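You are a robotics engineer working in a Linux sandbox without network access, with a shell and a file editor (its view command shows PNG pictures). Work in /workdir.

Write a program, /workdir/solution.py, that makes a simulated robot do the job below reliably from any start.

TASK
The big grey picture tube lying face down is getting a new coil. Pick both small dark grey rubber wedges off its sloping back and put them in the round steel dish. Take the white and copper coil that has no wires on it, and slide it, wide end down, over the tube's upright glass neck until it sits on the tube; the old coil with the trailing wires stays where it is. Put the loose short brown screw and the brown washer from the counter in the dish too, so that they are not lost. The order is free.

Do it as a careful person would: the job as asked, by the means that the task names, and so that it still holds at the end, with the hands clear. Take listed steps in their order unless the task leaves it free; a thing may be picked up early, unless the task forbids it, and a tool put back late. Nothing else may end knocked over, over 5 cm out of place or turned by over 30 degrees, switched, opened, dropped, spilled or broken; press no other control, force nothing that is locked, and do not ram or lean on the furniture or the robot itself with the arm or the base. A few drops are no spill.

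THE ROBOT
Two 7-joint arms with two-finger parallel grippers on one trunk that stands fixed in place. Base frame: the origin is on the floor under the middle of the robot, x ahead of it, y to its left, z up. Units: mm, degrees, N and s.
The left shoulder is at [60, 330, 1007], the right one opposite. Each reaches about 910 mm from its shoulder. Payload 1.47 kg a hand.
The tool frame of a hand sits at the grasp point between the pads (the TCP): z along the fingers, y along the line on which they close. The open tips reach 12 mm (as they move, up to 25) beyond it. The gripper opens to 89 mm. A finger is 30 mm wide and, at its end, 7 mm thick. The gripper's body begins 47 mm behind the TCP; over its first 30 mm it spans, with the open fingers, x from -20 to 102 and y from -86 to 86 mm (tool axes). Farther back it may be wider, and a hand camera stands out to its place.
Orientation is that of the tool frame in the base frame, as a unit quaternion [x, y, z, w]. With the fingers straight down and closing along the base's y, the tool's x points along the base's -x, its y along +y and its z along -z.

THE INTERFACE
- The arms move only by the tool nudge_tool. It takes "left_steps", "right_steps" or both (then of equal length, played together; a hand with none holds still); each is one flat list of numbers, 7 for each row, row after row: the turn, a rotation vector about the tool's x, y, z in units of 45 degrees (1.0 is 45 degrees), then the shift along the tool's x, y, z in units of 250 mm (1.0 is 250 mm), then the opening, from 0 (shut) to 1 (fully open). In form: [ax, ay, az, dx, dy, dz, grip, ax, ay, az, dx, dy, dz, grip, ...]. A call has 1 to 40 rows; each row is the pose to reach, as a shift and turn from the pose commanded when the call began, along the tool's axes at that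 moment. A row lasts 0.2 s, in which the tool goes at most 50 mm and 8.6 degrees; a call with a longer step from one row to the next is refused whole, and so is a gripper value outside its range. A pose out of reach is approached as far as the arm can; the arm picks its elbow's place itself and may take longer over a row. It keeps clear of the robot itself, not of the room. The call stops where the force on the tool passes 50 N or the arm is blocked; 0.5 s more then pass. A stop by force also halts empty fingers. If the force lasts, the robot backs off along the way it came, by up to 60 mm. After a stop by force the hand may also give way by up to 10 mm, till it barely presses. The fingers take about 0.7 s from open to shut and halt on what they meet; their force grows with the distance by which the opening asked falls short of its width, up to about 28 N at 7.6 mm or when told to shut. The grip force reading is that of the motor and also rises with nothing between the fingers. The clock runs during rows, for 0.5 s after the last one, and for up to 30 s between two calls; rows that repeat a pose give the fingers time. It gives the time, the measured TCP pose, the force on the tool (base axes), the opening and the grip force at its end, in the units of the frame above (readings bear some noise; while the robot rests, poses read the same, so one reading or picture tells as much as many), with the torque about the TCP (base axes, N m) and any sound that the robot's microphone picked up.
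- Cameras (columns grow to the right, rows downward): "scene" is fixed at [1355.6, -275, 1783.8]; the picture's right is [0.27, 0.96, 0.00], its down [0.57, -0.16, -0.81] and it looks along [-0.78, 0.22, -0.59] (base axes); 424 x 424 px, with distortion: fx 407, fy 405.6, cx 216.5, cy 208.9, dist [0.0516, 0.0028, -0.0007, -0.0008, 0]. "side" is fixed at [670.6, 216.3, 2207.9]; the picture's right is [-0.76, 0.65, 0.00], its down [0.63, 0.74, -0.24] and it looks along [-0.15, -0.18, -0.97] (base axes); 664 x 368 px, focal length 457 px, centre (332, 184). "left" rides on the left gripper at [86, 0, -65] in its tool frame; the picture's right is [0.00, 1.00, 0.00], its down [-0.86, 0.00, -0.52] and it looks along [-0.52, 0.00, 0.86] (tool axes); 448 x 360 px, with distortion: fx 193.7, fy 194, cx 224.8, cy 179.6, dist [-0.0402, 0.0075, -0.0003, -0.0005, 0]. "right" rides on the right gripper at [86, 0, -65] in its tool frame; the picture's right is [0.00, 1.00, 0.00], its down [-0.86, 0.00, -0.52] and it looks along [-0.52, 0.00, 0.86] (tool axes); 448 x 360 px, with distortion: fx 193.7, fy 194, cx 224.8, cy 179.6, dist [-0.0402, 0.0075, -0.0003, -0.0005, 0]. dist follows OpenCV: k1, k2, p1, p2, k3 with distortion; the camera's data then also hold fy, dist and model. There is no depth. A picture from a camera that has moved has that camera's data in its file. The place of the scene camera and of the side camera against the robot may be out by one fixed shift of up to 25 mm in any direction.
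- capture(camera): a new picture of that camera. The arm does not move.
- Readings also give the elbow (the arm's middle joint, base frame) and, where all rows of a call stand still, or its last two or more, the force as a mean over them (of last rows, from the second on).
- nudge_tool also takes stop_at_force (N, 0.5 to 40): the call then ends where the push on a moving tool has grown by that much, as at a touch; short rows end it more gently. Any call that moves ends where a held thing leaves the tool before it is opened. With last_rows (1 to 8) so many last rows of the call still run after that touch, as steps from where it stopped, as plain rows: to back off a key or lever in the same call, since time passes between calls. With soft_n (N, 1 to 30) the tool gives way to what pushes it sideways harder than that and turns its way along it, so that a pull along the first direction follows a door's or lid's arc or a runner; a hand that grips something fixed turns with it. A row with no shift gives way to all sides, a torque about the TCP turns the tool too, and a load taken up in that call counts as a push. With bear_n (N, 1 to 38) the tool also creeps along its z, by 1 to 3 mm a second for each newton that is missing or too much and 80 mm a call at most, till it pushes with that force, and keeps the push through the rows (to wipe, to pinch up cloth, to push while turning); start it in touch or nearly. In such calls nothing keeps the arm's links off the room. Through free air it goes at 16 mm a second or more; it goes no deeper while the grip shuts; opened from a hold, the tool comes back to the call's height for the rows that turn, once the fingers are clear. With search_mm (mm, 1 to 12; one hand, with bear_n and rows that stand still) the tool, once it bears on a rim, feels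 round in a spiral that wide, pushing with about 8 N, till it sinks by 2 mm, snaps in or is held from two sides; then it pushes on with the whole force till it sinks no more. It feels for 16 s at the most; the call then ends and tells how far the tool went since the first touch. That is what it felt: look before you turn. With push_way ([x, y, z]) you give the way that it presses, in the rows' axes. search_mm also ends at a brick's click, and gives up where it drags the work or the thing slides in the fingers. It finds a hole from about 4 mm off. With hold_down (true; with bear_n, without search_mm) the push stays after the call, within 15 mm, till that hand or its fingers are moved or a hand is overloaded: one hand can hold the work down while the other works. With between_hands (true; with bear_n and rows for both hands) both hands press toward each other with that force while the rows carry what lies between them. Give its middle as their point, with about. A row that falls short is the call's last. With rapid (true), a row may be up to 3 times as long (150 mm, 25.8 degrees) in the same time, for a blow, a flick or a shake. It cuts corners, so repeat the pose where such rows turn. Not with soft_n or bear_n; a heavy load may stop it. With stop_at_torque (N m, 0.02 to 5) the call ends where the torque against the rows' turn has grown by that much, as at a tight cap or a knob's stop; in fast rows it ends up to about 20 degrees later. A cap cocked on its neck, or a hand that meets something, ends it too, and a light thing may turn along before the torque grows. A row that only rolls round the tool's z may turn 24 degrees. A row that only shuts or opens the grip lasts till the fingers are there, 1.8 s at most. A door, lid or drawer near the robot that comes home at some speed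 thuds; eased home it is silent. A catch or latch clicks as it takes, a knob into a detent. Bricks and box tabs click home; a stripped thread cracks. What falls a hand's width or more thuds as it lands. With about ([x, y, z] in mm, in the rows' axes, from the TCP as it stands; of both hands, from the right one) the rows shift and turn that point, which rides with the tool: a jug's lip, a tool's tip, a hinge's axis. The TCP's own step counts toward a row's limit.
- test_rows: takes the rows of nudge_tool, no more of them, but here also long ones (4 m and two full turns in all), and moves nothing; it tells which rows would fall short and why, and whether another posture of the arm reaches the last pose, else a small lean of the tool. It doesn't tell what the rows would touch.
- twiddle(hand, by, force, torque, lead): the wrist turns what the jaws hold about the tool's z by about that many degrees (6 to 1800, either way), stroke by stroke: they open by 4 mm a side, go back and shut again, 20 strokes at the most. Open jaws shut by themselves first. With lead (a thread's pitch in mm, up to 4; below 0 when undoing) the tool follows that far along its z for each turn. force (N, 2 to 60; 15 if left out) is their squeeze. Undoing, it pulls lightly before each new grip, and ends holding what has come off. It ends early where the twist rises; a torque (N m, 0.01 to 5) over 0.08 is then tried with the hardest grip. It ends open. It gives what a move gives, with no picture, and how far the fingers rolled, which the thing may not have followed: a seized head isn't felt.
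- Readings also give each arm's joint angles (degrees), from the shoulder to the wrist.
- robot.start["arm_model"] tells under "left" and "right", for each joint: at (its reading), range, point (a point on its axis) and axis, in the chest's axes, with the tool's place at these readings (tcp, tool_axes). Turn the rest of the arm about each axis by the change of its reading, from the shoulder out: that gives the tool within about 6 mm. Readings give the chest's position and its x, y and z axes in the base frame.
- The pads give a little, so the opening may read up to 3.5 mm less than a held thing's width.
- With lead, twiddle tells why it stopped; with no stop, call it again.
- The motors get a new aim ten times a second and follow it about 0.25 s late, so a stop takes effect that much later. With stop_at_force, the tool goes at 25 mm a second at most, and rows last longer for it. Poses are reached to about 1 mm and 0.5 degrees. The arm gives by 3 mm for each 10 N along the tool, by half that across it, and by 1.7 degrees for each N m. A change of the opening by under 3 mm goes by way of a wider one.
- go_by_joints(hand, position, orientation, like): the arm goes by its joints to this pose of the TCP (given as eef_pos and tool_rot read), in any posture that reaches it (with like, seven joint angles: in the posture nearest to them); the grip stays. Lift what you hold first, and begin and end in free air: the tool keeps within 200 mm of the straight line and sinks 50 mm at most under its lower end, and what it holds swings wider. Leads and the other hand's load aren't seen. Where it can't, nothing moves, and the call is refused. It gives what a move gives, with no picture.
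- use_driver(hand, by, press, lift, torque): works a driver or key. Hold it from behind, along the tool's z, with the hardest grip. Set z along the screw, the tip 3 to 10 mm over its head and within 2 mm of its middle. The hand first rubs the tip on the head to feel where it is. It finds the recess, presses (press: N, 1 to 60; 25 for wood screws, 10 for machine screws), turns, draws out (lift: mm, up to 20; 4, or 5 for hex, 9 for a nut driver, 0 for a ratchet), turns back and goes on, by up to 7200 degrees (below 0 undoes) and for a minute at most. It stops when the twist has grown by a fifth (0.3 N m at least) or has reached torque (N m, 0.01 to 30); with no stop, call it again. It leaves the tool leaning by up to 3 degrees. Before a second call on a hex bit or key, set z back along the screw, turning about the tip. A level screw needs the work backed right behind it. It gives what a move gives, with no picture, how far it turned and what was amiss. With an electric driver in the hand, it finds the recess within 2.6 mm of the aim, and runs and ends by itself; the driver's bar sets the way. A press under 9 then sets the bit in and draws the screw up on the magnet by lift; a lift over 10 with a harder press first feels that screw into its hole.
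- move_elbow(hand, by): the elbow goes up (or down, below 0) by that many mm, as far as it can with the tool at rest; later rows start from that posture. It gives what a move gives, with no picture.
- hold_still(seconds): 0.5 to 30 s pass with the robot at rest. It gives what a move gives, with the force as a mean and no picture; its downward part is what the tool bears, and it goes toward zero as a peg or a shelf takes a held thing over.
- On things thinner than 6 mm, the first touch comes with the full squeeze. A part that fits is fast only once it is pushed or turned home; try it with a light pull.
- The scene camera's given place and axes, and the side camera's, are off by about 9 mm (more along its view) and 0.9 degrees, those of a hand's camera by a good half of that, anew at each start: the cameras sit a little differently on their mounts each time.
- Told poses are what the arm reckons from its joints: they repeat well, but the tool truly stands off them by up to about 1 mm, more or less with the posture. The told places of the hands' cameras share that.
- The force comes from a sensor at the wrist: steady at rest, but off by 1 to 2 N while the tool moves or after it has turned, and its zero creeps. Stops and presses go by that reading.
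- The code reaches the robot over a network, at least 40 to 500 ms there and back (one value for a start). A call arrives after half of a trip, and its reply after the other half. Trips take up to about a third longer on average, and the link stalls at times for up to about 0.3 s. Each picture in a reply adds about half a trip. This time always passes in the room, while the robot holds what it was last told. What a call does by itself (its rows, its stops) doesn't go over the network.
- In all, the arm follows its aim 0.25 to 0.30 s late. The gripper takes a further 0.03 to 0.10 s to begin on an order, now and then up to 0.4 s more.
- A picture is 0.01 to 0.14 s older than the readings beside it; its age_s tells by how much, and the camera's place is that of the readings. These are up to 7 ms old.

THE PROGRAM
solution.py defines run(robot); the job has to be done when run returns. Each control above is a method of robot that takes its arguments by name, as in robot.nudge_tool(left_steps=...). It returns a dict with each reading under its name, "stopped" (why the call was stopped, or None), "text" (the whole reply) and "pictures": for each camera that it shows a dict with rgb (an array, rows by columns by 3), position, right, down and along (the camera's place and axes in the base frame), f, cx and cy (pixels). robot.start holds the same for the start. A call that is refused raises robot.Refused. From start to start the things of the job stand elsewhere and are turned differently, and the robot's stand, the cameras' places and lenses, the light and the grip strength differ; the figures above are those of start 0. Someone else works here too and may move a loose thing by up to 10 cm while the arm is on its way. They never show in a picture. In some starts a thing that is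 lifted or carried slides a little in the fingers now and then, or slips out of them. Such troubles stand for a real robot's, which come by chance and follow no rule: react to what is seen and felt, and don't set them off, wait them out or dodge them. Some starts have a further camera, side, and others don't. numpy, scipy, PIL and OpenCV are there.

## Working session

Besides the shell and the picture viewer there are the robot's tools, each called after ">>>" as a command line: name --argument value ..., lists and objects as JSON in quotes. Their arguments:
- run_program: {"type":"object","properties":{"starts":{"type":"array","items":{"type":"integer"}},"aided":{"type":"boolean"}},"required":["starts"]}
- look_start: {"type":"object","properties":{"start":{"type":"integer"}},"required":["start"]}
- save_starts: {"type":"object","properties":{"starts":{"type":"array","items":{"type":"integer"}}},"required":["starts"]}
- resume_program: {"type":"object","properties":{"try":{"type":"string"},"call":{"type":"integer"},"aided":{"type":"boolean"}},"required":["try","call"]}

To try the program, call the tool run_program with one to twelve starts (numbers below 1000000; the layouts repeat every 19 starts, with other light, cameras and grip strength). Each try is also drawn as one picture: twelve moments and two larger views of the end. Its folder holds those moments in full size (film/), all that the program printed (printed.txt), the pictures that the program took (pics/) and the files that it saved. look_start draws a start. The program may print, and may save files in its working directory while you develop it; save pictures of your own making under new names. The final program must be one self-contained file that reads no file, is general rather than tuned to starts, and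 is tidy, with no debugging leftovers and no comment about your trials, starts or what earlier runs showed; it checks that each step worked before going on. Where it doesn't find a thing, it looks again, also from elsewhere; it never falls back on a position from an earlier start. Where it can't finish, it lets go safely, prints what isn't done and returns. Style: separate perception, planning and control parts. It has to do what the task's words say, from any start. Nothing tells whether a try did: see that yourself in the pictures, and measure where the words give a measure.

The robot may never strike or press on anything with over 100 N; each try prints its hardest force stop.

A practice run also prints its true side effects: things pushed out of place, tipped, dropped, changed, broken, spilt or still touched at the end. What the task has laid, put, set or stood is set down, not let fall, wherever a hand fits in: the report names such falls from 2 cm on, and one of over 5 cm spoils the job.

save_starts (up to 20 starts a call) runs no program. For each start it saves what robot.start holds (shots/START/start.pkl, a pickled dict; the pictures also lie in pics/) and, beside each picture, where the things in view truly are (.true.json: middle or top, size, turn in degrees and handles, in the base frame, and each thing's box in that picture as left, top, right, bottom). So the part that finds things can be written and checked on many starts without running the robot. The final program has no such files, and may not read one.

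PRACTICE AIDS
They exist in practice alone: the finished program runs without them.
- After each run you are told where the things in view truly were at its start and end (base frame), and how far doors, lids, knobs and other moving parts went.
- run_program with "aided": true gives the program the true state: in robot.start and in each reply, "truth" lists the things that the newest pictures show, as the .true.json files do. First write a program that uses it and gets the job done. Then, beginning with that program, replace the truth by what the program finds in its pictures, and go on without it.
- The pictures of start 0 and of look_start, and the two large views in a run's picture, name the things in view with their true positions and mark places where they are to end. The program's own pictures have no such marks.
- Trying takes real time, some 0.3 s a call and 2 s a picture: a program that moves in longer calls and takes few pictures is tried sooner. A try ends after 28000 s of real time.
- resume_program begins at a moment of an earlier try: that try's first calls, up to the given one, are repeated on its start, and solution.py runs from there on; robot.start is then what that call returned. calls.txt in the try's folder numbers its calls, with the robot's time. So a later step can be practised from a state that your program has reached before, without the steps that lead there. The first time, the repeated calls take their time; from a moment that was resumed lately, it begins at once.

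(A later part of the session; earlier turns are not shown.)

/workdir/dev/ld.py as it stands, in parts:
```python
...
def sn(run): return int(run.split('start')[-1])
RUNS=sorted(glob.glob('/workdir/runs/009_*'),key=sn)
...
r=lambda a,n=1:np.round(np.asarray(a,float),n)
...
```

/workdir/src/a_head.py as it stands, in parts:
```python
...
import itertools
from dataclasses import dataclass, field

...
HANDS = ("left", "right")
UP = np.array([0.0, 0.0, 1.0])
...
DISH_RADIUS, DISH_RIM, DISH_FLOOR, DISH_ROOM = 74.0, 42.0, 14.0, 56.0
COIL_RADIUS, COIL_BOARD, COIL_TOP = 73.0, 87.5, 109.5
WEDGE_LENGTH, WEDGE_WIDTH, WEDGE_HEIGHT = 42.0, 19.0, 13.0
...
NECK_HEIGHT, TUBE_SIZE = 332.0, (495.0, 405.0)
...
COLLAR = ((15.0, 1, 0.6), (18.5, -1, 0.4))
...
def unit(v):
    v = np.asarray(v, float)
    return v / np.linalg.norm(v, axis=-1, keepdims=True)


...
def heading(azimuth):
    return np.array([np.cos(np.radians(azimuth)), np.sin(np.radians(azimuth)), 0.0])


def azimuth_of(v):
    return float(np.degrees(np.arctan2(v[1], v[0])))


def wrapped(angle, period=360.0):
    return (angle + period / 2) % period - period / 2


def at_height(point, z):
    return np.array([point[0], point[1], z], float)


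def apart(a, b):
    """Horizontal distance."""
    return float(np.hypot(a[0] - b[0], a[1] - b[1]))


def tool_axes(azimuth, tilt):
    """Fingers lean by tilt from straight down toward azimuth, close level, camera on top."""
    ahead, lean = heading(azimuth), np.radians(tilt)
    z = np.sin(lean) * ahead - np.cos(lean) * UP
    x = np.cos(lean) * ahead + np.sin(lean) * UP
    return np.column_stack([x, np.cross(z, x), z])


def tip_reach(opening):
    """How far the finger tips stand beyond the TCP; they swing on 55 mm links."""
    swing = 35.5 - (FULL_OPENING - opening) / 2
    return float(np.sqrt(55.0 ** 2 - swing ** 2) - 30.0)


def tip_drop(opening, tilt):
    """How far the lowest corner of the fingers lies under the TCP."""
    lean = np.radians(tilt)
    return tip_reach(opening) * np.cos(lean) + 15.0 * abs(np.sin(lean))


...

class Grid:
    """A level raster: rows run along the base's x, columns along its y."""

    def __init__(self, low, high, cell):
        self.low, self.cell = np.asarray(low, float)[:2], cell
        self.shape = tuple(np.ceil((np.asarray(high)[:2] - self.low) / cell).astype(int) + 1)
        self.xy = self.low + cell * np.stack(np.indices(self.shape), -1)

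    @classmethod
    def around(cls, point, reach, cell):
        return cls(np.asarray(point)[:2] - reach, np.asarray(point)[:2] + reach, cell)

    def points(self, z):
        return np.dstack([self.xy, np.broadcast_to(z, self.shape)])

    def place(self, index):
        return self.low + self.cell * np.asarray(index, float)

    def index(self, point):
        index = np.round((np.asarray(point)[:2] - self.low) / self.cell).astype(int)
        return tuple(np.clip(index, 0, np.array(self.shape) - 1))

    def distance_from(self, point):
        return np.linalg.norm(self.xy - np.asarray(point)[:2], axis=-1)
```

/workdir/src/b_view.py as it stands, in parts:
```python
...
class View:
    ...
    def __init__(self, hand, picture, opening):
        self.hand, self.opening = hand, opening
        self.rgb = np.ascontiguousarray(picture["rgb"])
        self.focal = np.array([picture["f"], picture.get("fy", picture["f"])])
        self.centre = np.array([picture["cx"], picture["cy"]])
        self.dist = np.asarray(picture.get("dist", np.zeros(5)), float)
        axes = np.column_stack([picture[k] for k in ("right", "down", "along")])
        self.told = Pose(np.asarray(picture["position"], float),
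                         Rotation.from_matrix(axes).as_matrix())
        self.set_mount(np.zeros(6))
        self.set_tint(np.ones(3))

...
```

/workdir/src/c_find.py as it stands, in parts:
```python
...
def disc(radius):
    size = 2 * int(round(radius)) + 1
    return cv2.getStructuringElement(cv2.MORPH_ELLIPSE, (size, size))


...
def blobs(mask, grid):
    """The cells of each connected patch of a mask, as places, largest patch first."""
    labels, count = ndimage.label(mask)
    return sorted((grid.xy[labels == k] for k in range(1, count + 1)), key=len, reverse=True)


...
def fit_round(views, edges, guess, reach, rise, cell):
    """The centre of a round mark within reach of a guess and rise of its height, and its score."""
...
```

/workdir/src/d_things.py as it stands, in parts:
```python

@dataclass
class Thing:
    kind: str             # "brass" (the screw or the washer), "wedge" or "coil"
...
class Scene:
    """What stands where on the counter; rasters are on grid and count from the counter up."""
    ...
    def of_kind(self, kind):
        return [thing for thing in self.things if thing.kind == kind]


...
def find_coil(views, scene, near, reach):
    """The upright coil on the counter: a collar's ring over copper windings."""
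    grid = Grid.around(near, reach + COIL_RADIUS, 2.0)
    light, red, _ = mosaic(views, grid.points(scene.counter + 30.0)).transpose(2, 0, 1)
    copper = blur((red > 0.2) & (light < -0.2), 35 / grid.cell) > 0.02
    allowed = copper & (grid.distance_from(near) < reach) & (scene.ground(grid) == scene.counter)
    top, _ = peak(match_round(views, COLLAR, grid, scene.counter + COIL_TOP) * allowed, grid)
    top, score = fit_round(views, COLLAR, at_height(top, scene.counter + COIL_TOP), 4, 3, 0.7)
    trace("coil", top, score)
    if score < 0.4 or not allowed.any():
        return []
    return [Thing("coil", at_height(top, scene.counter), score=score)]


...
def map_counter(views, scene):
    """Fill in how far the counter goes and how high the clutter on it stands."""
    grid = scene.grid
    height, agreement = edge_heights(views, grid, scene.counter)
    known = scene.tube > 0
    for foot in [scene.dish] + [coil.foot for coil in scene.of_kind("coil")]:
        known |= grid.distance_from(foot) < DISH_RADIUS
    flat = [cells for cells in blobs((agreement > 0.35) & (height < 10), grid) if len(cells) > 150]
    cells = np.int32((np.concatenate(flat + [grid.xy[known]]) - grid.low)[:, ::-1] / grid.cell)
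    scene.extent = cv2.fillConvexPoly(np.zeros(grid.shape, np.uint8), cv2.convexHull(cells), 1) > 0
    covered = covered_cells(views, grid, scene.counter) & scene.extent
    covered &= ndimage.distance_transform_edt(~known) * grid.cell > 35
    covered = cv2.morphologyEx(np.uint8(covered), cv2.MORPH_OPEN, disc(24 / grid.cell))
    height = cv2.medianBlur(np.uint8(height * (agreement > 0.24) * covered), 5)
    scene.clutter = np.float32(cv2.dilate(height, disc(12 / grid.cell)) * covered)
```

View /workdir/pics/a.png

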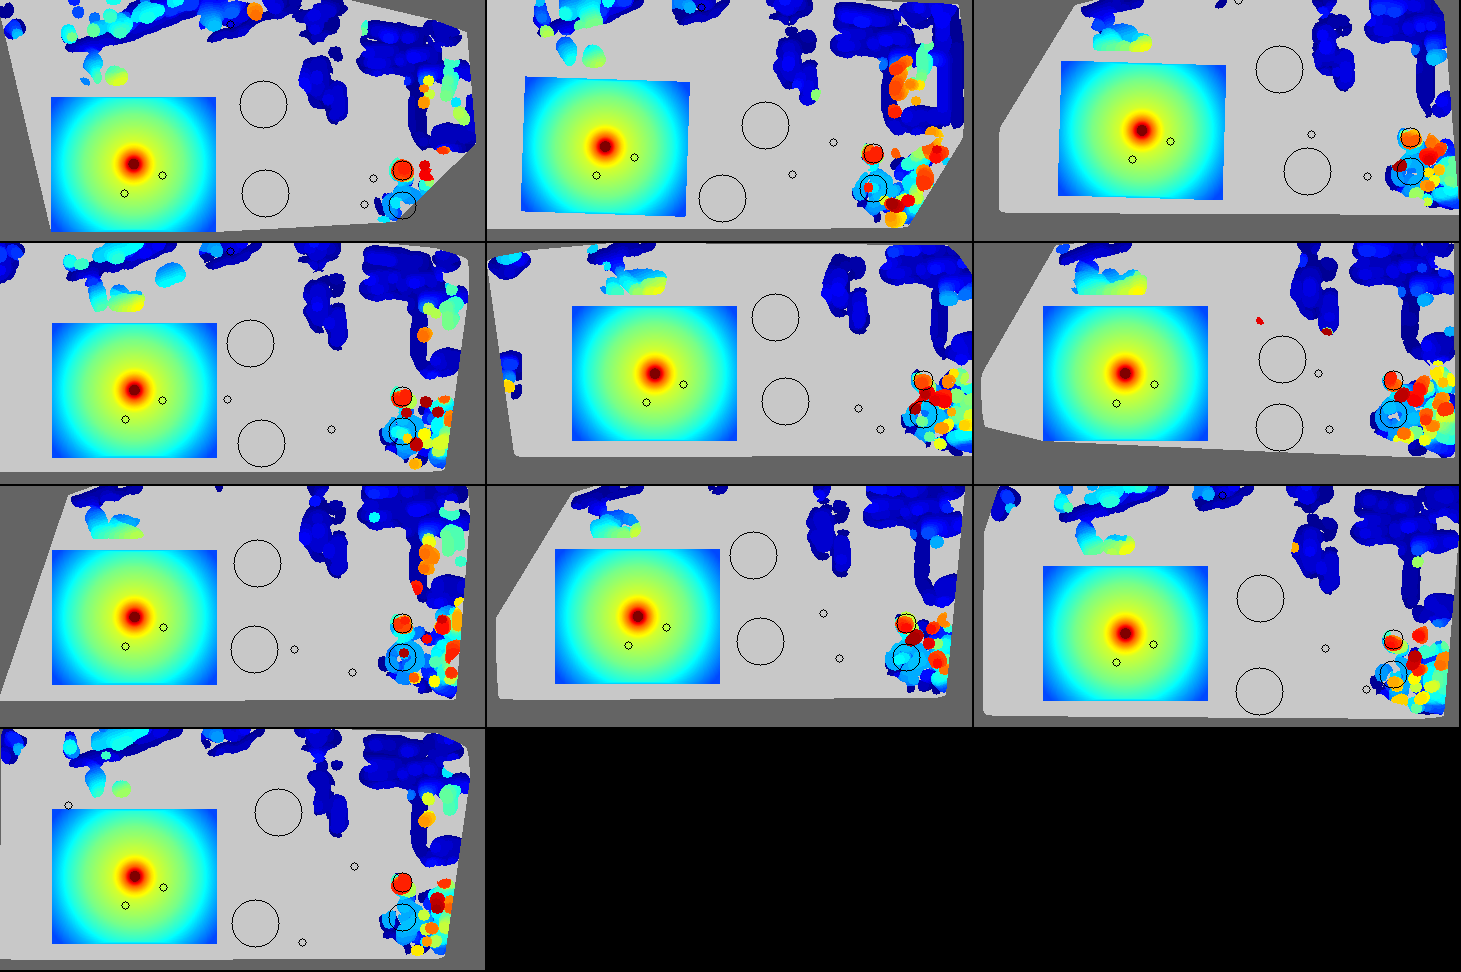

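```bash
cd /workdir && python3 - <<'E'
s=open('src/d_things.py').read()
s=s.replace('''    flat = [cells for cells in blobs((agreement > 0.35) & (height < 10), grid) if len(cells) > 150]
    cells = np.int32((np.concatenate(flat + [grid.xy[known]]) - grid.low)[:, ::-1] / grid.cell)
''','''    sure = [cells for cells in blobs(agreement > 0.33, grid) if len(cells) > 120]
    cells = np.int32((np.concatenate(sure + [grid.xy[known]]) - grid.low)[:, ::-1] / grid.cell)
''')
s=s.replace('''    scene.clutter = np.float32(cv2.dilate(height, disc(12 / grid.cell)) * covered)
''','''    height = cv2.dilate(height, disc(12 / grid.cell)) * covered
    labels, _ = ndimage.label(height)
    scene.clutter = np.float32(height * (np.bincount(labels.ravel())[labels] * grid.cell ** 2 > 900))
''')
s=s.replace('''    top, score = fit_round(views, COLLAR, at_height(top, scene.counter + COIL_TOP), 4, 3, 0.7)''','''    top, score = fit_round(views, COLLAR, at_height(top, scene.counter + COIL_TOP), 4, 1.5, 0.7)''')
open('src/d_things.py','w').write(s)

s=open('src/a_head.py').read()
a=s.index('@dataclass\nclass Pose'); b=s.index('class Grid')
s=s[:a]+'''@dataclass(frozen=True)
class Pose:
    """A place of the TCP, with the tool turned as in tool_axes."""
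    p: np.ndarray
    azimuth: float
    tilt: float

    @property
    def R(self):
        return tool_axes(self.azimuth, self.tilt)

    def shifted(self, by):
        return Pose(self.p + by, self.azimuth, self.tilt)

    def toward(self, other, share):
        return Pose(self.p + share * (other.p - self.p),
                    self.azimuth + share * (other.azimuth - self.azimuth),
                    self.tilt + share * (other.tilt - self.tilt))

    def steps_to(self, other, length, angle):
        """How many steps of at most this length and angle lead to another pose."""
        swing = np.hypot(other.azimuth - self.azimuth, other.tilt - self.tilt)
        return max(1, int(np.ceil(max(np.linalg.norm(other.p - self.p) / length, swing / angle))))


'''+s[b:]
s=s.replace('''    def index(self, point):
        index = np.round((np.asarray(point)[:2] - self.low) / self.cell).astype(int)
        return tuple(np.clip(index, 0, np.array(self.shape) - 1))
''','''    def index(self, points):
        index = np.round((np.asarray(points)[..., :2] - self.low) / self.cell).astype(int)
        return tuple(np.moveaxis(np.clip(index, 0, np.array(self.shape) - 1), -1, 0))
''')
s=s.replace('from dataclasses import dataclass, field','from dataclasses import dataclass, field, replace')
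open('src/a_head.py','w').write(s)

s=open('src/b_view.py').read()
s=s.replace('''        self.told = Pose(np.asarray(picture["position"], float),
                         Rotation.from_matrix(axes).as_matrix())
''','''        self.told_p = np.asarray(picture["position"], float)
        self.told_R = Rotation.from_matrix(axes).as_matrix()
''').replace('told.p','told_p').replace('told.R','told_R')
open('src/b_view.py','w').write(s)
E
cat > src/e_plan.py <<'E'


# ======================================================================================
# Planning
# ======================================================================================

SHOULDERS = {"left": np.array([60.0, 330.0, 1007.0]), "right": np.array([60.0, -330.0, 1007.0])}
UPPER_ARM, FOREARM, WRIST_BACK, WRIST_ASIDE = 298.0, 351.0, 247.0, 76.0
GRASP_OPENING = {"brass": 46.0, "wedge": 42.0, "coil": 73.0}
RELEASE_GAP = {"brass": 9.0, "wedge": 9.0, "coil": 18.0}


def balls(x, y, z, radius):
    """Spheres (x, y, z, radius) that fill a box, rounding off its edges."""
    lines = [np.linspace(low + radius, high - radius, int(np.ceil((high - low) / radius / 1.3)) - 1)
             if high - low > 2.7 * radius else [(low + high) / 2] for low, high in (x, y, z)]
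    return np.array([(*centre, radius) for centre in itertools.product(*lines)])


HAND_BALLS = np.vstack([balls((-38, 42), (-53, 53), (-150, -47), 22),
                        balls((-68, -30), (-22, 22), (-122, -73), 13),
                        balls((40, 102), (-22, 22), (-130, -60), 14),
                        [(0, 0, -z, 48) for z in (175, 210, 247)]])
NO_LOAD = np.zeros((0, 4))


def finger_balls(opening):
    half, tip = opening / 2, tip_reach(opening)
    one = np.vstack([balls((-15, 15), (half, half + 8), (tip - 16, tip), 4),
                     balls((-15, 15), (half, half + 14), (tip - 42, tip - 12), 7),
                     balls((-16, 16), (half + 2, half + 36), (-66, tip - 40), 13)])
    return np.vstack([one, one * [1, -1, 1, 1]])


def arm_balls(hand, pose):
    """Spheres for wrist and forearm with the elbow up, and how much reach the arm has to spare."""
    shoulder, along = SHOULDERS[hand], pose.R[:, 2]
    flange = pose.p - WRIST_BACK * along
    outward = heading(azimuth_of(flange - shoulder))
    aside = unit(outward - (outward @ along) * along)
    wrist = flange - WRIST_ASIDE * aside
    span, line = np.linalg.norm(wrist - shoulder), unit(wrist - shoulder)
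    foot = (span ** 2 + UPPER_ARM ** 2 - FOREARM ** 2) / (2 * span)
    rise = np.sqrt(max(UPPER_ARM ** 2 - foot ** 2, 0.0))
    elbow = shoulder + foot * line + rise * unit(UP - line[2] * line)
    centres = [*np.linspace(wrist, elbow, 7), *(wrist + k * np.cross(along, aside) for k in (-50, 50))]
    return np.column_stack([centres, np.full(len(centres), 55.0)]), UPPER_ARM + FOREARM - span


class Obstacles:
    """Distances to everything on the counter, but for one thing that is to be taken."""

    LEVELS = np.arange(0.0, NECK_HEIGHT + 7.0, 7.0)

    def __init__(self, scene, without=None):
        self.grid, self.counter = scene.grid, scene.counter
        heights = np.maximum(scene.tube, scene.clutter)
        solids = [(scene.dish, (0, 60, 62, 75, 76), (DISH_FLOOR, DISH_FLOOR, DISH_RIM, DISH_RIM, 0))]
        for thing in scene.things:
            if thing is not without:
                solids.append((thing.foot, *self._outline(thing, thing.foot[2] - scene.counter)))
        for middle, radii, tops in solids:
            heights = np.maximum(heights, np.interp(self.grid.distance_from(middle), radii, tops))
        self.aside = np.dstack([self.grid.cell * cv2.distanceTransform(
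            np.uint8(heights < level - 3.5), cv2.DIST_L2, 5) for level in self.LEVELS])

    @staticmethod
    def _outline(thing, foot):
        if thing.kind == "coil":
            return (0, 25, 55, COIL_RADIUS, COIL_RADIUS + 1), np.r_[foot + np.array([COIL_TOP, COIL_TOP, 95, 25]), 0]
        radius = WEDGE_LENGTH / 2 if thing.kind == "wedge" else 13.0
        return (radius, radius + 1), (foot + 18, 0)

    def gap(self, spheres):
        """The least distance from any of some spheres to an obstacle."""
        above = np.maximum(spheres[:, 2:3] - self.counter - self.LEVELS, 0.0)
        distances = np.hypot(self.aside[self.grid.index(spheres)], above).min(1)
        return float(np.min(distances - spheres[:, 3]))

    def room(self, hand, pose, fingers, load=NO_LOAD):
        """The gaps that the fingers (with their load) and the rest of the arm have, and spare reach."""
        arm, spare = arm_balls(hand, pose)
        R = pose.R

        def placed(spheres):
            return np.column_stack([pose.p + spheres[:, :3] @ R.T, spheres[:, 3]])

        return (self.gap(placed(np.vstack([fingers, load]))),
                self.gap(np.vstack([placed(HAND_BALLS), arm])), spare)


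@dataclass(frozen=True)
class Approach:
    """A way to bring a hand down on something: from far by near, then along way into contact."""
    hand: str
    contact: Pose
    way: np.ndarray
    opening: float
    cost: float = 0.0
    stand_off: float = 36.0

    @property
    def near(self):
        return self.contact.shifted(-self.stand_off * self.way)

    @property
    def far(self):
        return self.near.shifted(-90.0 * self.contact.R[:, 2])


@dataclass(frozen=True)
class Hold:
    """A thing in a hand."""
    hand: str
    kind: str
    foot: np.ndarray  # the middle of its underside, in the tool frame
    tilt: float       # the tool's tilt at which it is level
    turned: float     # its azimuth less the tool's
    width: float

    @classmethod
    def of(cls, hand, thing, pose, width):
        turned = wrapped(thing.azimuth - pose.azimuth)
        return cls(hand, thing.kind, (thing.foot - pose.p) @ pose.R,
                   pose.tilt - thing.slope * np.cos(np.radians(turned)), turned, width)

    def balls(self):
        if self.kind != "coil":
            return np.array([(*self.foot, 22.0)])
        level = np.array([(*(50 * heading(a) + 22 * UP), 25.0) for a in range(0, 360, 30)]
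                         + [(0, 0, 60, 58.0)])
        return np.column_stack([self.foot + level[:, :3] @ tool_axes(0.0, self.tilt), level[:, 3]])


def cheapest(approaches, obstacles):
    """The approach that is in reach and clear at the least cost, tight spots counted in; or None."""
    best = None
    for approach in sorted(approaches, key=lambda a: a.cost):
        if best and approach.cost >= best.cost:
            break
        fingers, risk = finger_balls(approach.opening), 0.0
        for pose in (approach.contact.shifted(-12 * approach.way), approach.near, approach.far):
            finger_gap, arm_gap, spare = obstacles.room(approach.hand, pose, fingers)
            ease = min(finger_gap / 6.0, arm_gap / 25.0, (spare - 4.0) / 25.0, 1.0)
            risk = max(risk, 4.0 * (1 - ease) ** 2 if ease > 0.1 else np.inf)
            if np.isinf(risk):
                break
        if approach.cost + risk < (best.cost if best else np.inf):
            best = replace(approach, cost=approach.cost + risk)
    return best


def azimuths_for(hand, place, widest, step):
    """Azimuths round the arm's own direction to a place, each with a cost for its twist."""
    toward = azimuth_of(place - SHOULDERS[hand])
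    return [(toward + twist, 0.6 * (twist / widest) ** 2)
            for twist in np.arange(-widest, widest + 1, step) if abs(toward + twist) < 175]


def grasps(hand, thing):
    """The ways to put a hand's open fingers either side of a thing, down on what lies under them."""
    opening = GRASP_OPENING[thing.kind]

    def approach(azimuth, tilt, corner, cost, way=None):
        pose = Pose(corner, azimuth, tilt)
        pose = pose.shifted(-pose.R @ (-15.0, 0.0, tip_reach(opening)))
        return Approach(hand, pose, pose.R[:, 2] if way is None else way, opening, cost)

    if thing.kind == "coil":
        return [approach(azimuth, tilt, thing.foot + COIL_BOARD * UP + 1.5 * heading(azimuth),
                         cost + abs(tilt - 60) / 8, -UP)
                for azimuth, cost in azimuths_for(hand, thing.foot, 36, 12) for tilt in (55, 60, 65)]
    if thing.kind == "brass":
        return [approach(azimuth, tilt, thing.foot - behind * heading(azimuth), cost + tilt / 12)
                for azimuth, cost in azimuths_for(hand, thing.foot, 135, 15)
                for tilt, behind in ((0, 15), (6, 10), (12, 5), (20, 3), (30, 2))]
    found, toward = [], azimuth_of(thing.foot - SHOULDERS[hand])
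    for sense, behind in ((1, 13.0), (-1, 8.0)):
        azimuth, slope = wrapped(thing.azimuth + 90 * (1 - sense)), sense * thing.slope
        corner = thing.foot - behind * (heading(azimuth) + np.tan(np.radians(slope)) * UP)
        found += [approach(azimuth, slope + lean, corner,
                           abs(lean - 20) / 20 + abs(azimuth - toward) / 90 + (sense < 0))
                  for lean in (0, 10, 20, 28, 36, 42) if abs(azimuth - toward) < 135]
    return found


def set_downs(hold, spot, widest=36, step=12):
    """The ways to set a held thing down with its foot on a spot."""
    leans = {"coil": (0,), "brass": (0, -12, 12, 24), "wedge": (0, -10, -20, 10, 20)}[hold.kind]
    opening, found = hold.width + RELEASE_GAP[hold.kind], []
    for (azimuth, cost), lean in itertools.product(azimuths_for(hold.hand, spot, widest, step), leans):
        pose = Pose(spot, azimuth, hold.tilt + lean)
        pose = pose.shifted(-pose.R @ hold.foot)
        pose = pose.shifted(max(spot[2] + tip_drop(opening, pose.tilt) - pose.p[2], 0.0) * UP)
        found.append(Approach(hold.hand, pose, -UP, opening, cost + abs(lean) / 20,
                              62.0 if hold.kind == "coil" else 40.0))
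    return found


def footprint(kind, middle, azimuth):
    """Points along a small thing's length."""
    return middle[:2] + np.outer((-12, 0, 12) if kind == "wedge" else (-3, 3), heading(azimuth)[:2])


def plan_storing(hold, scene, obstacles):
    """Set a thing on the dish's floor: off the middle, to leave room, and beside what lies there."""
    taken = [footprint(kind, scene.dish + offset, azimuth) for kind, offset, azimuth in scene.stored]
    found = []
    for offset in [r * heading(a) for r in (18, 28) for a in range(0, 360, 30)] + [np.zeros(3)]:
        spot = scene.dish + offset + DISH_FLOOR * UP
        for approach in set_downs(hold, spot, 60, 30):
            pose, half = approach.contact, approach.opening / 2 + 7
            tips = pose.p + np.array([(x, y, tip_reach(approach.opening))
                                      for x in (-15, 0, 15) for y in (-half, half)]) @ pose.R.T
            if max(apart(tip, scene.dish) for tip in tips) > DISH_ROOM:
                continue
            own = footprint(hold.kind, spot, pose.azimuth + hold.turned)
            gap = min([np.linalg.norm(points[:, None] - other, axis=-1).min() - radius
                       for other in taken for points, radius in ((own, 22), (tips[:, :2], 11))] + [6.0])
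            cost = approach.cost + (6.0 - gap) / 4 - np.linalg.norm(offset) / 28
            found.append(replace(approach, cost=cost))
    return cheapest(found, obstacles)


def plan_seating(hold, scene, obstacles):
    """Bring the coil over the neck; its contact pose has the coil's foot just over the neck's tip."""
    over = [replace(approach, stand_off=0.0) for approach in set_downs(hold, scene.neck + 22 * UP)]
    return cheapest(over, obstacles)


def plan_handing_over(hold, scene, obstacles):
    """Set a thing on a free spot of the counter from which the other hand can take it."""
    other, grid = HANDS[1 - HANDS.index(hold.hand)], scene.grid
    radius = COIL_RADIUS if hold.kind == "coil" else 45.0
    free = np.minimum(obstacles.aside[..., 1], ndimage.distance_transform_edt(scene.extent) * grid.cell)
    reach = np.maximum(*(grid.distance_from(SHOULDERS[hand]) for hand in HANDS))
    costs = np.where(free > radius + 12, np.maximum(radius + 45 - free, 0) / 20 + reach / 200, np.inf)
    best = None
    for _ in range(40):
        cell = np.unravel_index(np.argmin(costs), costs.shape)
        if np.isinf(costs[cell]):
            break
        spot = at_height(grid.place(cell), scene.counter)
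        put = cheapest(set_downs(hold, spot), obstacles)
        take = put and cheapest(grasps(other, Thing(hold.kind, spot, put.contact.azimuth + hold.turned)),
                                obstacles)
        if take and (best is None or put.cost + take.cost + costs[cell] < best.cost):
            best = replace(put, cost=put.cost + take.cost + costs[cell])
        costs[grid.distance_from(spot) < 25] = np.inf
    return best


def plan_delivery(hold, scene, obstacles):
    return (plan_seating if hold.kind == "coil" else plan_storing)(hold, scene, obstacles)


def plan_taking(thing, scene, hands=HANDS, tried=()):
    """The best grasp, by a hand that can also deliver the thing if there is one; or None.

    Grasps like those that were tried in vain count as dearer.
    """
    obstacles, options = Obstacles(scene, thing), []
    for hand in hands:
        fresh = [replace(grasp, cost=grasp.cost + sum(
            0.7 for old in tried if old.hand == hand and old.contact.steps_to(grasp.contact, 60, 8) == 1))
            for grasp in grasps(hand, thing)]
        grasp = cheapest(fresh, obstacles)
        if grasp and len(hands) == 1:
            return grasp
        if grasp:
            hold = Hold.of(hand, thing, grasp.contact, GRASP_OPENING[thing.kind] - 19)
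            delivery = plan_delivery(hold, scene, obstacles)
            options.append((grasp.cost + (delivery.cost if delivery else 20.0), grasp))
    return min(options, key=lambda option: option[0])[1] if options else None


def plan_route(hand, start, goal, obstacles, opening, load=NO_LOAD):
    """The shortest clear way among straight, arched and drawn-in ones, as poses; or None."""
    fingers = finger_balls(opening)

    def ease(pose):
        finger_gap, arm_gap, spare = obstacles.room(hand, pose, fingers, load)
        return np.array([min(finger_gap, arm_gap), spare])

    def via(share, rise, draw, turned):
        p = start.toward(goal, share).p
        p = at_height(p, max(start.p[2], goal.p[2]) + rise) - draw * heading(azimuth_of(p - SHOULDERS[hand]))
        return replace(start.toward(goal, turned), p=p)

    routes = [[]]
    for rise, draw in itertools.product((-100, 0, 50, 100, 170), (0, 70, 150, 250)):
        routes += [[via(share, rise, draw, share)] for share in (0.0, 0.3, 0.5, 0.7, 1.0)]
        routes += [[via(a, rise, draw, 0.0), via(b, rise, draw, 1.0)] for a, b in ((0, 1), (0.2, 0.8))]
    routes = [[start, *vias, goal] for vias in routes
              if all(pose.p[2] >= min(start.p[2], goal.p[2]) for pose in vias)]
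    routes.sort(key=lambda route: np.linalg.norm(np.diff([pose.p for pose in route], axis=0), axis=1).sum())
    ends = ease(start), ease(goal)
    for wanted in ((45.0, 20.0), (25.0, 8.0), (10.0, 4.0)):
        def passable(pose):
            least = [end - 2.0 + 0.25 * np.linalg.norm(pose.p - at.p) * np.array([1.0, 0.0])
                     for end, at in zip(ends, (start, goal))]
            return np.all(ease(pose) >= np.min([wanted, *least], axis=0))

        for route in routes:
            if all(passable(a.toward(b, share)) for a, b in zip(route, route[1:])
                   for share in np.linspace(1, 0, a.steps_to(b, 20, 6), endpoint=False)):
                return route[1:]
    return None
E
cat > dev/t12.py <<'E'
exec(open('/workdir/dev/ld.py').read())
import time
trace=lambda *a:None
def d(a): return None if a is None else f"{a.hand[0]} {r(a.contact.p,0)} az{a.contact.azimuth:.0f} t{a.contact.tilt:.0f} c{a.cost:.1f}"
def rt(h,a,b,O,op,load=NO_LOAD):
    R_=plan_route(h,a,b,O,op,load); return 'NO ROUTE' if R_ is None else [r(p.p,0) for p in R_[:-1]]
PARK={'left':Pose(np.array([360,400,1350.]),0,45),'right':Pose(np.array([360,-400,1350.]),0,45)}
for run in RUNS:
    D=pickle.load(open(run+'/scene.cache','rb')); D['grid']=Grid((380,-750),(1100,700),3.0); D['things']=[Thing(**t) for t in D['things'] if t['foot'][0]<920]
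    S=Scene(**D); print('== ',sn(run),'dish',r(S.dish[:2],0)); t0=time.time()
    for t in S.of_kind('wedge')+S.of_kind('brass')+S.of_kind('coil'):
      for k in range(2):
        g=plan_taking(t,S); 
        if g is None: print('  NONE',t); break
        O=Obstacles(S,t); hold=Hold.of(g.hand,t,g.contact,{'coil':56,'wedge':19,'brass':26}[t.kind])
        p=plan_delivery(hold,S,O); q=p or plan_handing_over(hold,S,O)
        up=g.contact.shifted(62*UP) if t.kind=='coil' else g.far
        print(' ',t.kind,d(g),'->' if p else 'RELAY',d(q),rt(g.hand,PARK[g.hand],g.far,Obstacles(S),g.opening),q and rt(g.hand,up,q.near if t.kind=='coil' else q.far,O,hold.width,hold.balls()))
        S.things=[x for x in S.things if x is not t]
        if p or not q:
            if p: S.stored.append((t.kind,p.contact.p+p.contact.R@hold.foot-S.dish,p.contact.azimuth))
            break
        t=Thing(t.kind,q.contact.p+q.contact.R@hold.foot); S.things.append(t)
    print('  t %.1f'%(time.time()-t0))
E
python3 -W ignore dev/t10.py >/dev/null; python3 -W ignore dev/t12.py | sed 's/array//g; s/\. / /g; s/\.\]/]/g; s/  */ /g'
```

```text
== 1 dish [521 -94]
 wedge l [ 507 334 1069] az-18 t36 c0.2 -> l [540 -75 945] az-40 t20 c-1.0 [] []
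 wedge r [ 571 203 1069] az69 t36 c0.2 -> r [ 490 -111 945] az27 t20 c-1.0 [] []
 brass r [ 568 -418 929] az-25 t20 c2.6 -> r [510 -70 944] az0 t20 c1.4 [([ 409., -388., 1250])] []
 brass r [ 487 -391 926] az22 t0 c1.3 -> r [ 535 -118 941] az-36 t0 c0.9 [([ 355., -383., 1250])] []
 coil l [ 781 -85 1012] az-18 t60 c0.1 -> l [ 603 303 1364] az-3 t60 c0.0 [] [([ 656., 186., 1414])]
 t 1.9
== 2 dish [505 -2]
 wedge l [ 561 381 1069] az-21 t36 c0.3 -> l [523 16 944] az-34 t20 c-1.0 [] []
 wedge r [ 623 245 1068] az72 t44 c0.7 -> r [472 -23 945] az37 t28 c-1.0 [] []
 brass r [ 578 -213 925] az-2 t0 c0.0 -> r [519 -26 940] az-27 t0 c0.5 [] []
 brass r [ 674 -337 925] az-1 t0 c0.0 -> r [496 13 940] az38 t0 c1.2 [] []
 coil l [ 719 -128 1011] az-35 t60 c0.0 -> l [ 655 349 1362] az2 t60 c0.0 [] [([ 674., 205., 1412])]
 t 2.1
== 3 dish [ 586 -297]
 wedge r [ 671 101 1066] az69 t36 c0.4 -> r [ 603 -284 942] az5 t20 c-1.0 [] []
 wedge l [ 608 231 1066] az-18 t36 c0.1 -> l [ 562 -309 942] az-52 t40 c0.0 [] []
 brass r [ 702 -310 924] az2 t6 c0.5 -> r [ 574 -274 939] az-24 t6 c-0.3 [] []
 brass r [ 573 -477 922] az-1 t0 c0.0 -> r [ 601 -306 938] az33 t0 c1.9 [] []
 coil r [ 886 -213 1008] az8 t60 c0.0 RELAY r [ 725 -169 1008] az14 t60 c4.2 [] []
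 coil l [ 726 -164 1008] az-37 t60 c0.0 -> l [ 704 201 1361] az-11 t60 c0.0 [] [([ 711., 91., 1411])]
 t 2.9
== 5 dish [499 -80]
 wedge l [ 559 332 1067] az-18 t36 c0.2 -> l [518 -61 943] az-41 t20 c-1.0 [] []
 wedge r [ 623 201 1067] az72 t36 c0.4 -> r [468 -98 943] az30 t20 c-1.0 [] []
 brass r [ 543 -291 923] az5 t0 c0.0 -> r [ 513 -104 938] az-34 t0 c0.9 [] []
 brass r [633 25 927] az92 t20 c1.8 -> r [493 -63 942] az32 t20 c2.1 [] []
 coil l [ 793 -45 1009] az-15 t60 c0.1 -> l [ 654 301 1360] az-3 t60 c0.0 [] [([ 570., 69., 1460])]
 t 2.2
== 7 dish [ 627 -191]
 wedge l [ 608 232 1067] az-21 t36 c0.1 -> l [ 597 -172 943] az-43 t20 c-1.0 [] []
 wedge r [ 671 100 1067] az69 t36 c0.4 -> r [ 644 -179 943] az15 t20 c-1.0 [] []
 brass r [ 605 -411 924] az-8 t0 c0.0 -> r [ 613 -215 939] az72 t0 c-0.2 [] []
 brass r [ 542 -478 924] az-17 t0 c0.0 -> r [ 636 -206 939] az42 t0 c1.6 [] []
 coil r [ 871 -164 1010] az12 t60 c0.0 RELAY r [ 575 -377 1010] az-5 t60 c4.8 [] [([ 664., -313., 1122])]
 coil l [ 577 -373 1010] az-54 t60 c0.4 -> l [ 703 201 1362] az-11 t60 c0.0 [] [([ 603., 60., 1462])]
 t 2.6
== 8 dish [ 548 -214]
 wedge r [ 670 146 1066] az69 t44 c0.7 -> r [ 562 -203 942] az14 t28 c-1.0 [] []
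 wedge l [ 607 281 1066] az-18 t36 c0.1 -> l [ 530 -232 942] az-50 t20 c-1.0 [] []
 brass r [ 714 -326 925] az30 t12 c1.6 -> r [ 539 -191 940] az-14 t12 c-0.6 [] []
 brass r [ 543 -362 923] az-4 t0 c0.0 -> r [ 557 -229 938] az41 t0 c1.6 [] []
 coil l [ 745 -217 1008] az-39 t65 c0.8 -> l [ 702 251 1361] az-7 t65 c0.0 [] [([ 715., 111., 1411])]
 t 1.9
== 11 dish [610 -61]
 wedge l [ 605 331 1067] az-18 t36 c0.2 -> l [627 -43 943] az-33 t20 c-1.0 [] []
 wedge r [ 669 193 1066] az72 t52 c1.1 -> r [609 -92 944] az23 t36 c-0.9 [] []
 brass r [ 611 -179 924] az0 t0 c0.0 -> r [585 -47 939] az-2 t0 c-0.9 [] []
 brass r [ 541 -355 924] az-3 t0 c0.0 -> r [585 -75 939] az56 t0 c1.7 [] []
 coil r [ 863 -71 1010] az18 t60 c0.0 RELAY r [ 563 -250 1010] az9 t60 c3.9 [] [([ 653., -196., 1122])]
 coil l [ 565 -244 1010] az-49 t60 c0.0 -> l [ 702 300 1361] az-3 t60 c0.0 [] [([ 594., 158., 1461])]
 t 2.6
== 12 dish [ 635 -117]
 wedge l [ 608 282 1067] az-18 t36 c0.1 -> l [653 -99 943] az-36 t20 c-1.0 [] []
 wedge r [ 672 147 1067] az72 t44 c0.8 -> r [ 600 -135 943] az20 t28 c-1.0 [] []
 brass r [ 584 -353 924] az-3 t0 c0.0 -> r [ 649 -141 939] az-42 t0 c1.2 [] []
 brass r [ 721 -307 925] az2 t6 c0.5 -> r [623 -93 940] az-7 t6 c1.1 [] []
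 coil r [ 886 -98 1010] az16 t60 c0.0 RELAY r [ 563 -300 1010] az3 t60 c4.0 [] [([ 660., -240., 1122])]
 coil l [ 565 -295 1010] az-51 t60 c0.0 -> l [ 704 251 1361] az-7 t60 c0.0 [] [([ 597., 114., 1461])]
 t 2.6
== 14 dish [ 484 -154]
 wedge r [ 620 151 1070] az69 t36 c0.3 -> r [ 502 -143 945] az23 t20 c-1.0 [] []
 wedge l [ 557 280 1069] az-15 t36 c0.1 -> l [ 466 -172 945] az-51 t20 c-1.0 [] []
 brass r [ 493 -476 927] az-34 t6 c1.1 -> r [ 473 -130 942] az-4 t6 c0.2 [] []
 brass r [ 613 -352 926] az-2 t0 c0.0 -> r [ 500 -163 941] az21 t0 c2.1 [] []
 coil l [ 758 -152 1012] az-35 t60 c0.0 -> l [ 653 250 1363] az-8 t60 c0.0 [] [([ 685., 129., 1413])]
 t 1.8
== 17 dish [518 -64]
 wedge l [ 557 330 1067] az-18 t36 c0.2 -> l [536 -46 943] az-38 t20 c-1.0 [] []
 wedge r [ 621 198 1067] az72 t36 c0.3 -> r [487 -82 943] az30 t20 c-1.0 [] []
 NONE Thing(kind='wedge', foot=([872.62368155, 497.62968918, 900.19787598]), azimuth=np.float64(90.0), slope=0.0, score=0.3925479257106781)
 brass r [ 461 -204 923] az17 t0 c0.0 -> r [532 -89 939] az-33 t0 c0.9 [] []
 brass r [ 689 -359 923] az-3 t0 c0.1 -> r [509 -49 939] az32 t0 c1.8 [] []
 coil r [ 844 -133 1010] az14 t60 c0.0 RELAY r [ 524 -259 1010] az9 t60 c3.8 [] []
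 coil l [ 526 -253 1010] az-51 t60 c0.0 -> l [ 653 299 1361] az-3 t60 c0.0 [] [([ 615., 133., 1461])]
 t 2.7
```

```bash
cd /workdir && wc -l src/*.py && cat src/d_things.py | sed -n 1,80p && grep -n "test_rows" -A6 dev/*.py | head -30; grep -h "would" runs/*/printed.txt | head -5 | cut -c1-400
```

```text
  147 src/a_head.py
  143 src/b_view.py
  103 src/c_find.py
  225 src/d_things.py
  308 src/e_plan.py
  926 total


@dataclass
class Thing:
    kind: str             # "brass" (the screw or the washer), "wedge" or "coil"
    foot: np.ndarray      # the middle of its underside
    azimuth: float = 0.0  # of a wedge, from the thick end to the thin one
    slope: float = 0.0    # of a wedge, upward in that direction
    score: float = 0.0


@dataclass
class Scene:
    """What stands where on the counter; rasters are on grid and count from the counter up."""
    grid: Grid
    counter: float
    neck: np.ndarray = None   # its tip
    tube: np.ndarray = None   # raster of the tube's back
    clutter: np.ndarray = None  # raster of what is no part of the job
    extent: np.ndarray = None  # mask of the counter
    dish: np.ndarray = None   # the middle of its foot
    things: list = field(default_factory=list)  # loose things of the job outside the dish
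    stored: list = field(default_factory=list)  # things put in the dish, as (kind, offset, azimuth)

    def ground(self, grid):
        """The height of the tube's back or of the counter under each cell of a grid."""
        cells = ((grid.xy - self.grid.low) / self.grid.cell).astype(np.float32)
        return self.counter + cv2.remap(self.tube, cells[..., 1], cells[..., 0], cv2.INTER_LINEAR)

    def is_open(self, place):
        """Whether a small thing at this place would lie in the open: in no dish, coil or clutter."""
        cell = self.grid.index(place)
        return (self.extent[cell] and self.clutter[cell] < 30 and apart(place, self.dish) > DISH_RADIUS + 5
                and all(apart(place, coil.foot) > COIL_RADIUS + 5 for coil in self.of_kind("coil")))

    def of_kind(self, kind):
        return [thing for thing in self.things if thing.kind == kind]


def find_tube(views, grid, counter):
    """The tip of the neck and the raster of the tube's back, or None."""
    light, _, yellow = mosaic(views, grid.points(counter + 50.0)).transpose(2, 0, 1)
    dark = ((light < -0.3) & (yellow < -0.1)).astype(np.uint8)
    dark = cv2.morphologyEx(dark, cv2.MORPH_CLOSE, disc(18 / grid.cell))
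    dark = cv2.morphologyEx(dark, cv2.MORPH_OPEN, disc(90 / grid.cell))
    for cells in blobs(dark, grid)[:2]:
        middle, size, angle = cv2.minAreaRect(cells.astype(np.float32))
        tip, _ = fit_round(views, NECK_TIP, at_height(middle, counter + NECK_HEIGHT), 45, 3, 1.0)
        tip, score = fit_round(views, NECK_TIP, tip, 4, 6, 0.5)
        if score > 0.55:
            along = np.abs((grid.xy - tip[:2]) @ heading(angle + 90 * (size[1] > size[0]))[:2])
            across = np.sqrt(np.maximum(grid.distance_from(tip) ** 2 - along ** 2, 0.0))
            back = np.interp(grid.distance_from(tip), *TUBE_PROFILE)
            back = np.minimum(back, np.interp(across, (140, 200), (NECK_HEIGHT, 85)))
            inside = (along < TUBE_SIZE[0] / 2) & (across < TUBE_SIZE[1] / 2)
            return tip, (back * inside).astype(np.float32)
    return None


def find_coil(views, scene, near, reach):
    """The upright coil on the counter: a collar's ring over copper windings."""
    grid = Grid.around(near, reach + COIL_RADIUS, 2.0)
    light, red, _ = mosaic(views, grid.points(scene.counter + 30.0)).transpose(2, 0, 1)
    copper = blur((red > 0.2) & (light < -0.2), 35 / grid.cell) > 0.02
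    allowed = copper & (grid.distance_from(near) < reach) & (scene.ground(grid) == scene.counter)
    top, _ = peak(match_round(views, COLLAR, grid, scene.counter + COIL_TOP) * allowed, grid)
    top, score = fit_round(views, COLLAR, at_height(top, scene.counter + COIL_TOP), 4, 1.5, 0.7)
    trace("coil", top, score)
    if score < 0.4 or not allowed.any():
        return []
    return [Thing("coil", at_height(top, scene.counter), score=score)]


def find_dish(views, scene, near, reach):
    """The middle of the dish's foot, or None."""
    grid = Grid.around(near, reach + DISH_RADIUS + 10, 2.5)
    allowed = (grid.distance_from(near) < reach) & (scene.ground(grid) == scene.counter)
    for coil in scene.of_kind("coil"):
        allowed &= grid.distance_from(coil.foot) > COIL_RADIUS + 40
    scores = (match_round(views, DISH_RIM_EDGE, grid, scene.counter + DISH_RIM) +
{'stopped': None, 'text': 'right hand would fall short: row 2 (row 2: the arm is stretched; short by 249.0 mm and 0.0 degrees; no clear posture reaches the last pose from here)', 'right hand would fall short': 'row 2 (row 2: the arm is stretched; short by 249.0 mm and 0.0 degrees; no clear posture reaches the last pose from here)', 'pictures': {}}
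```

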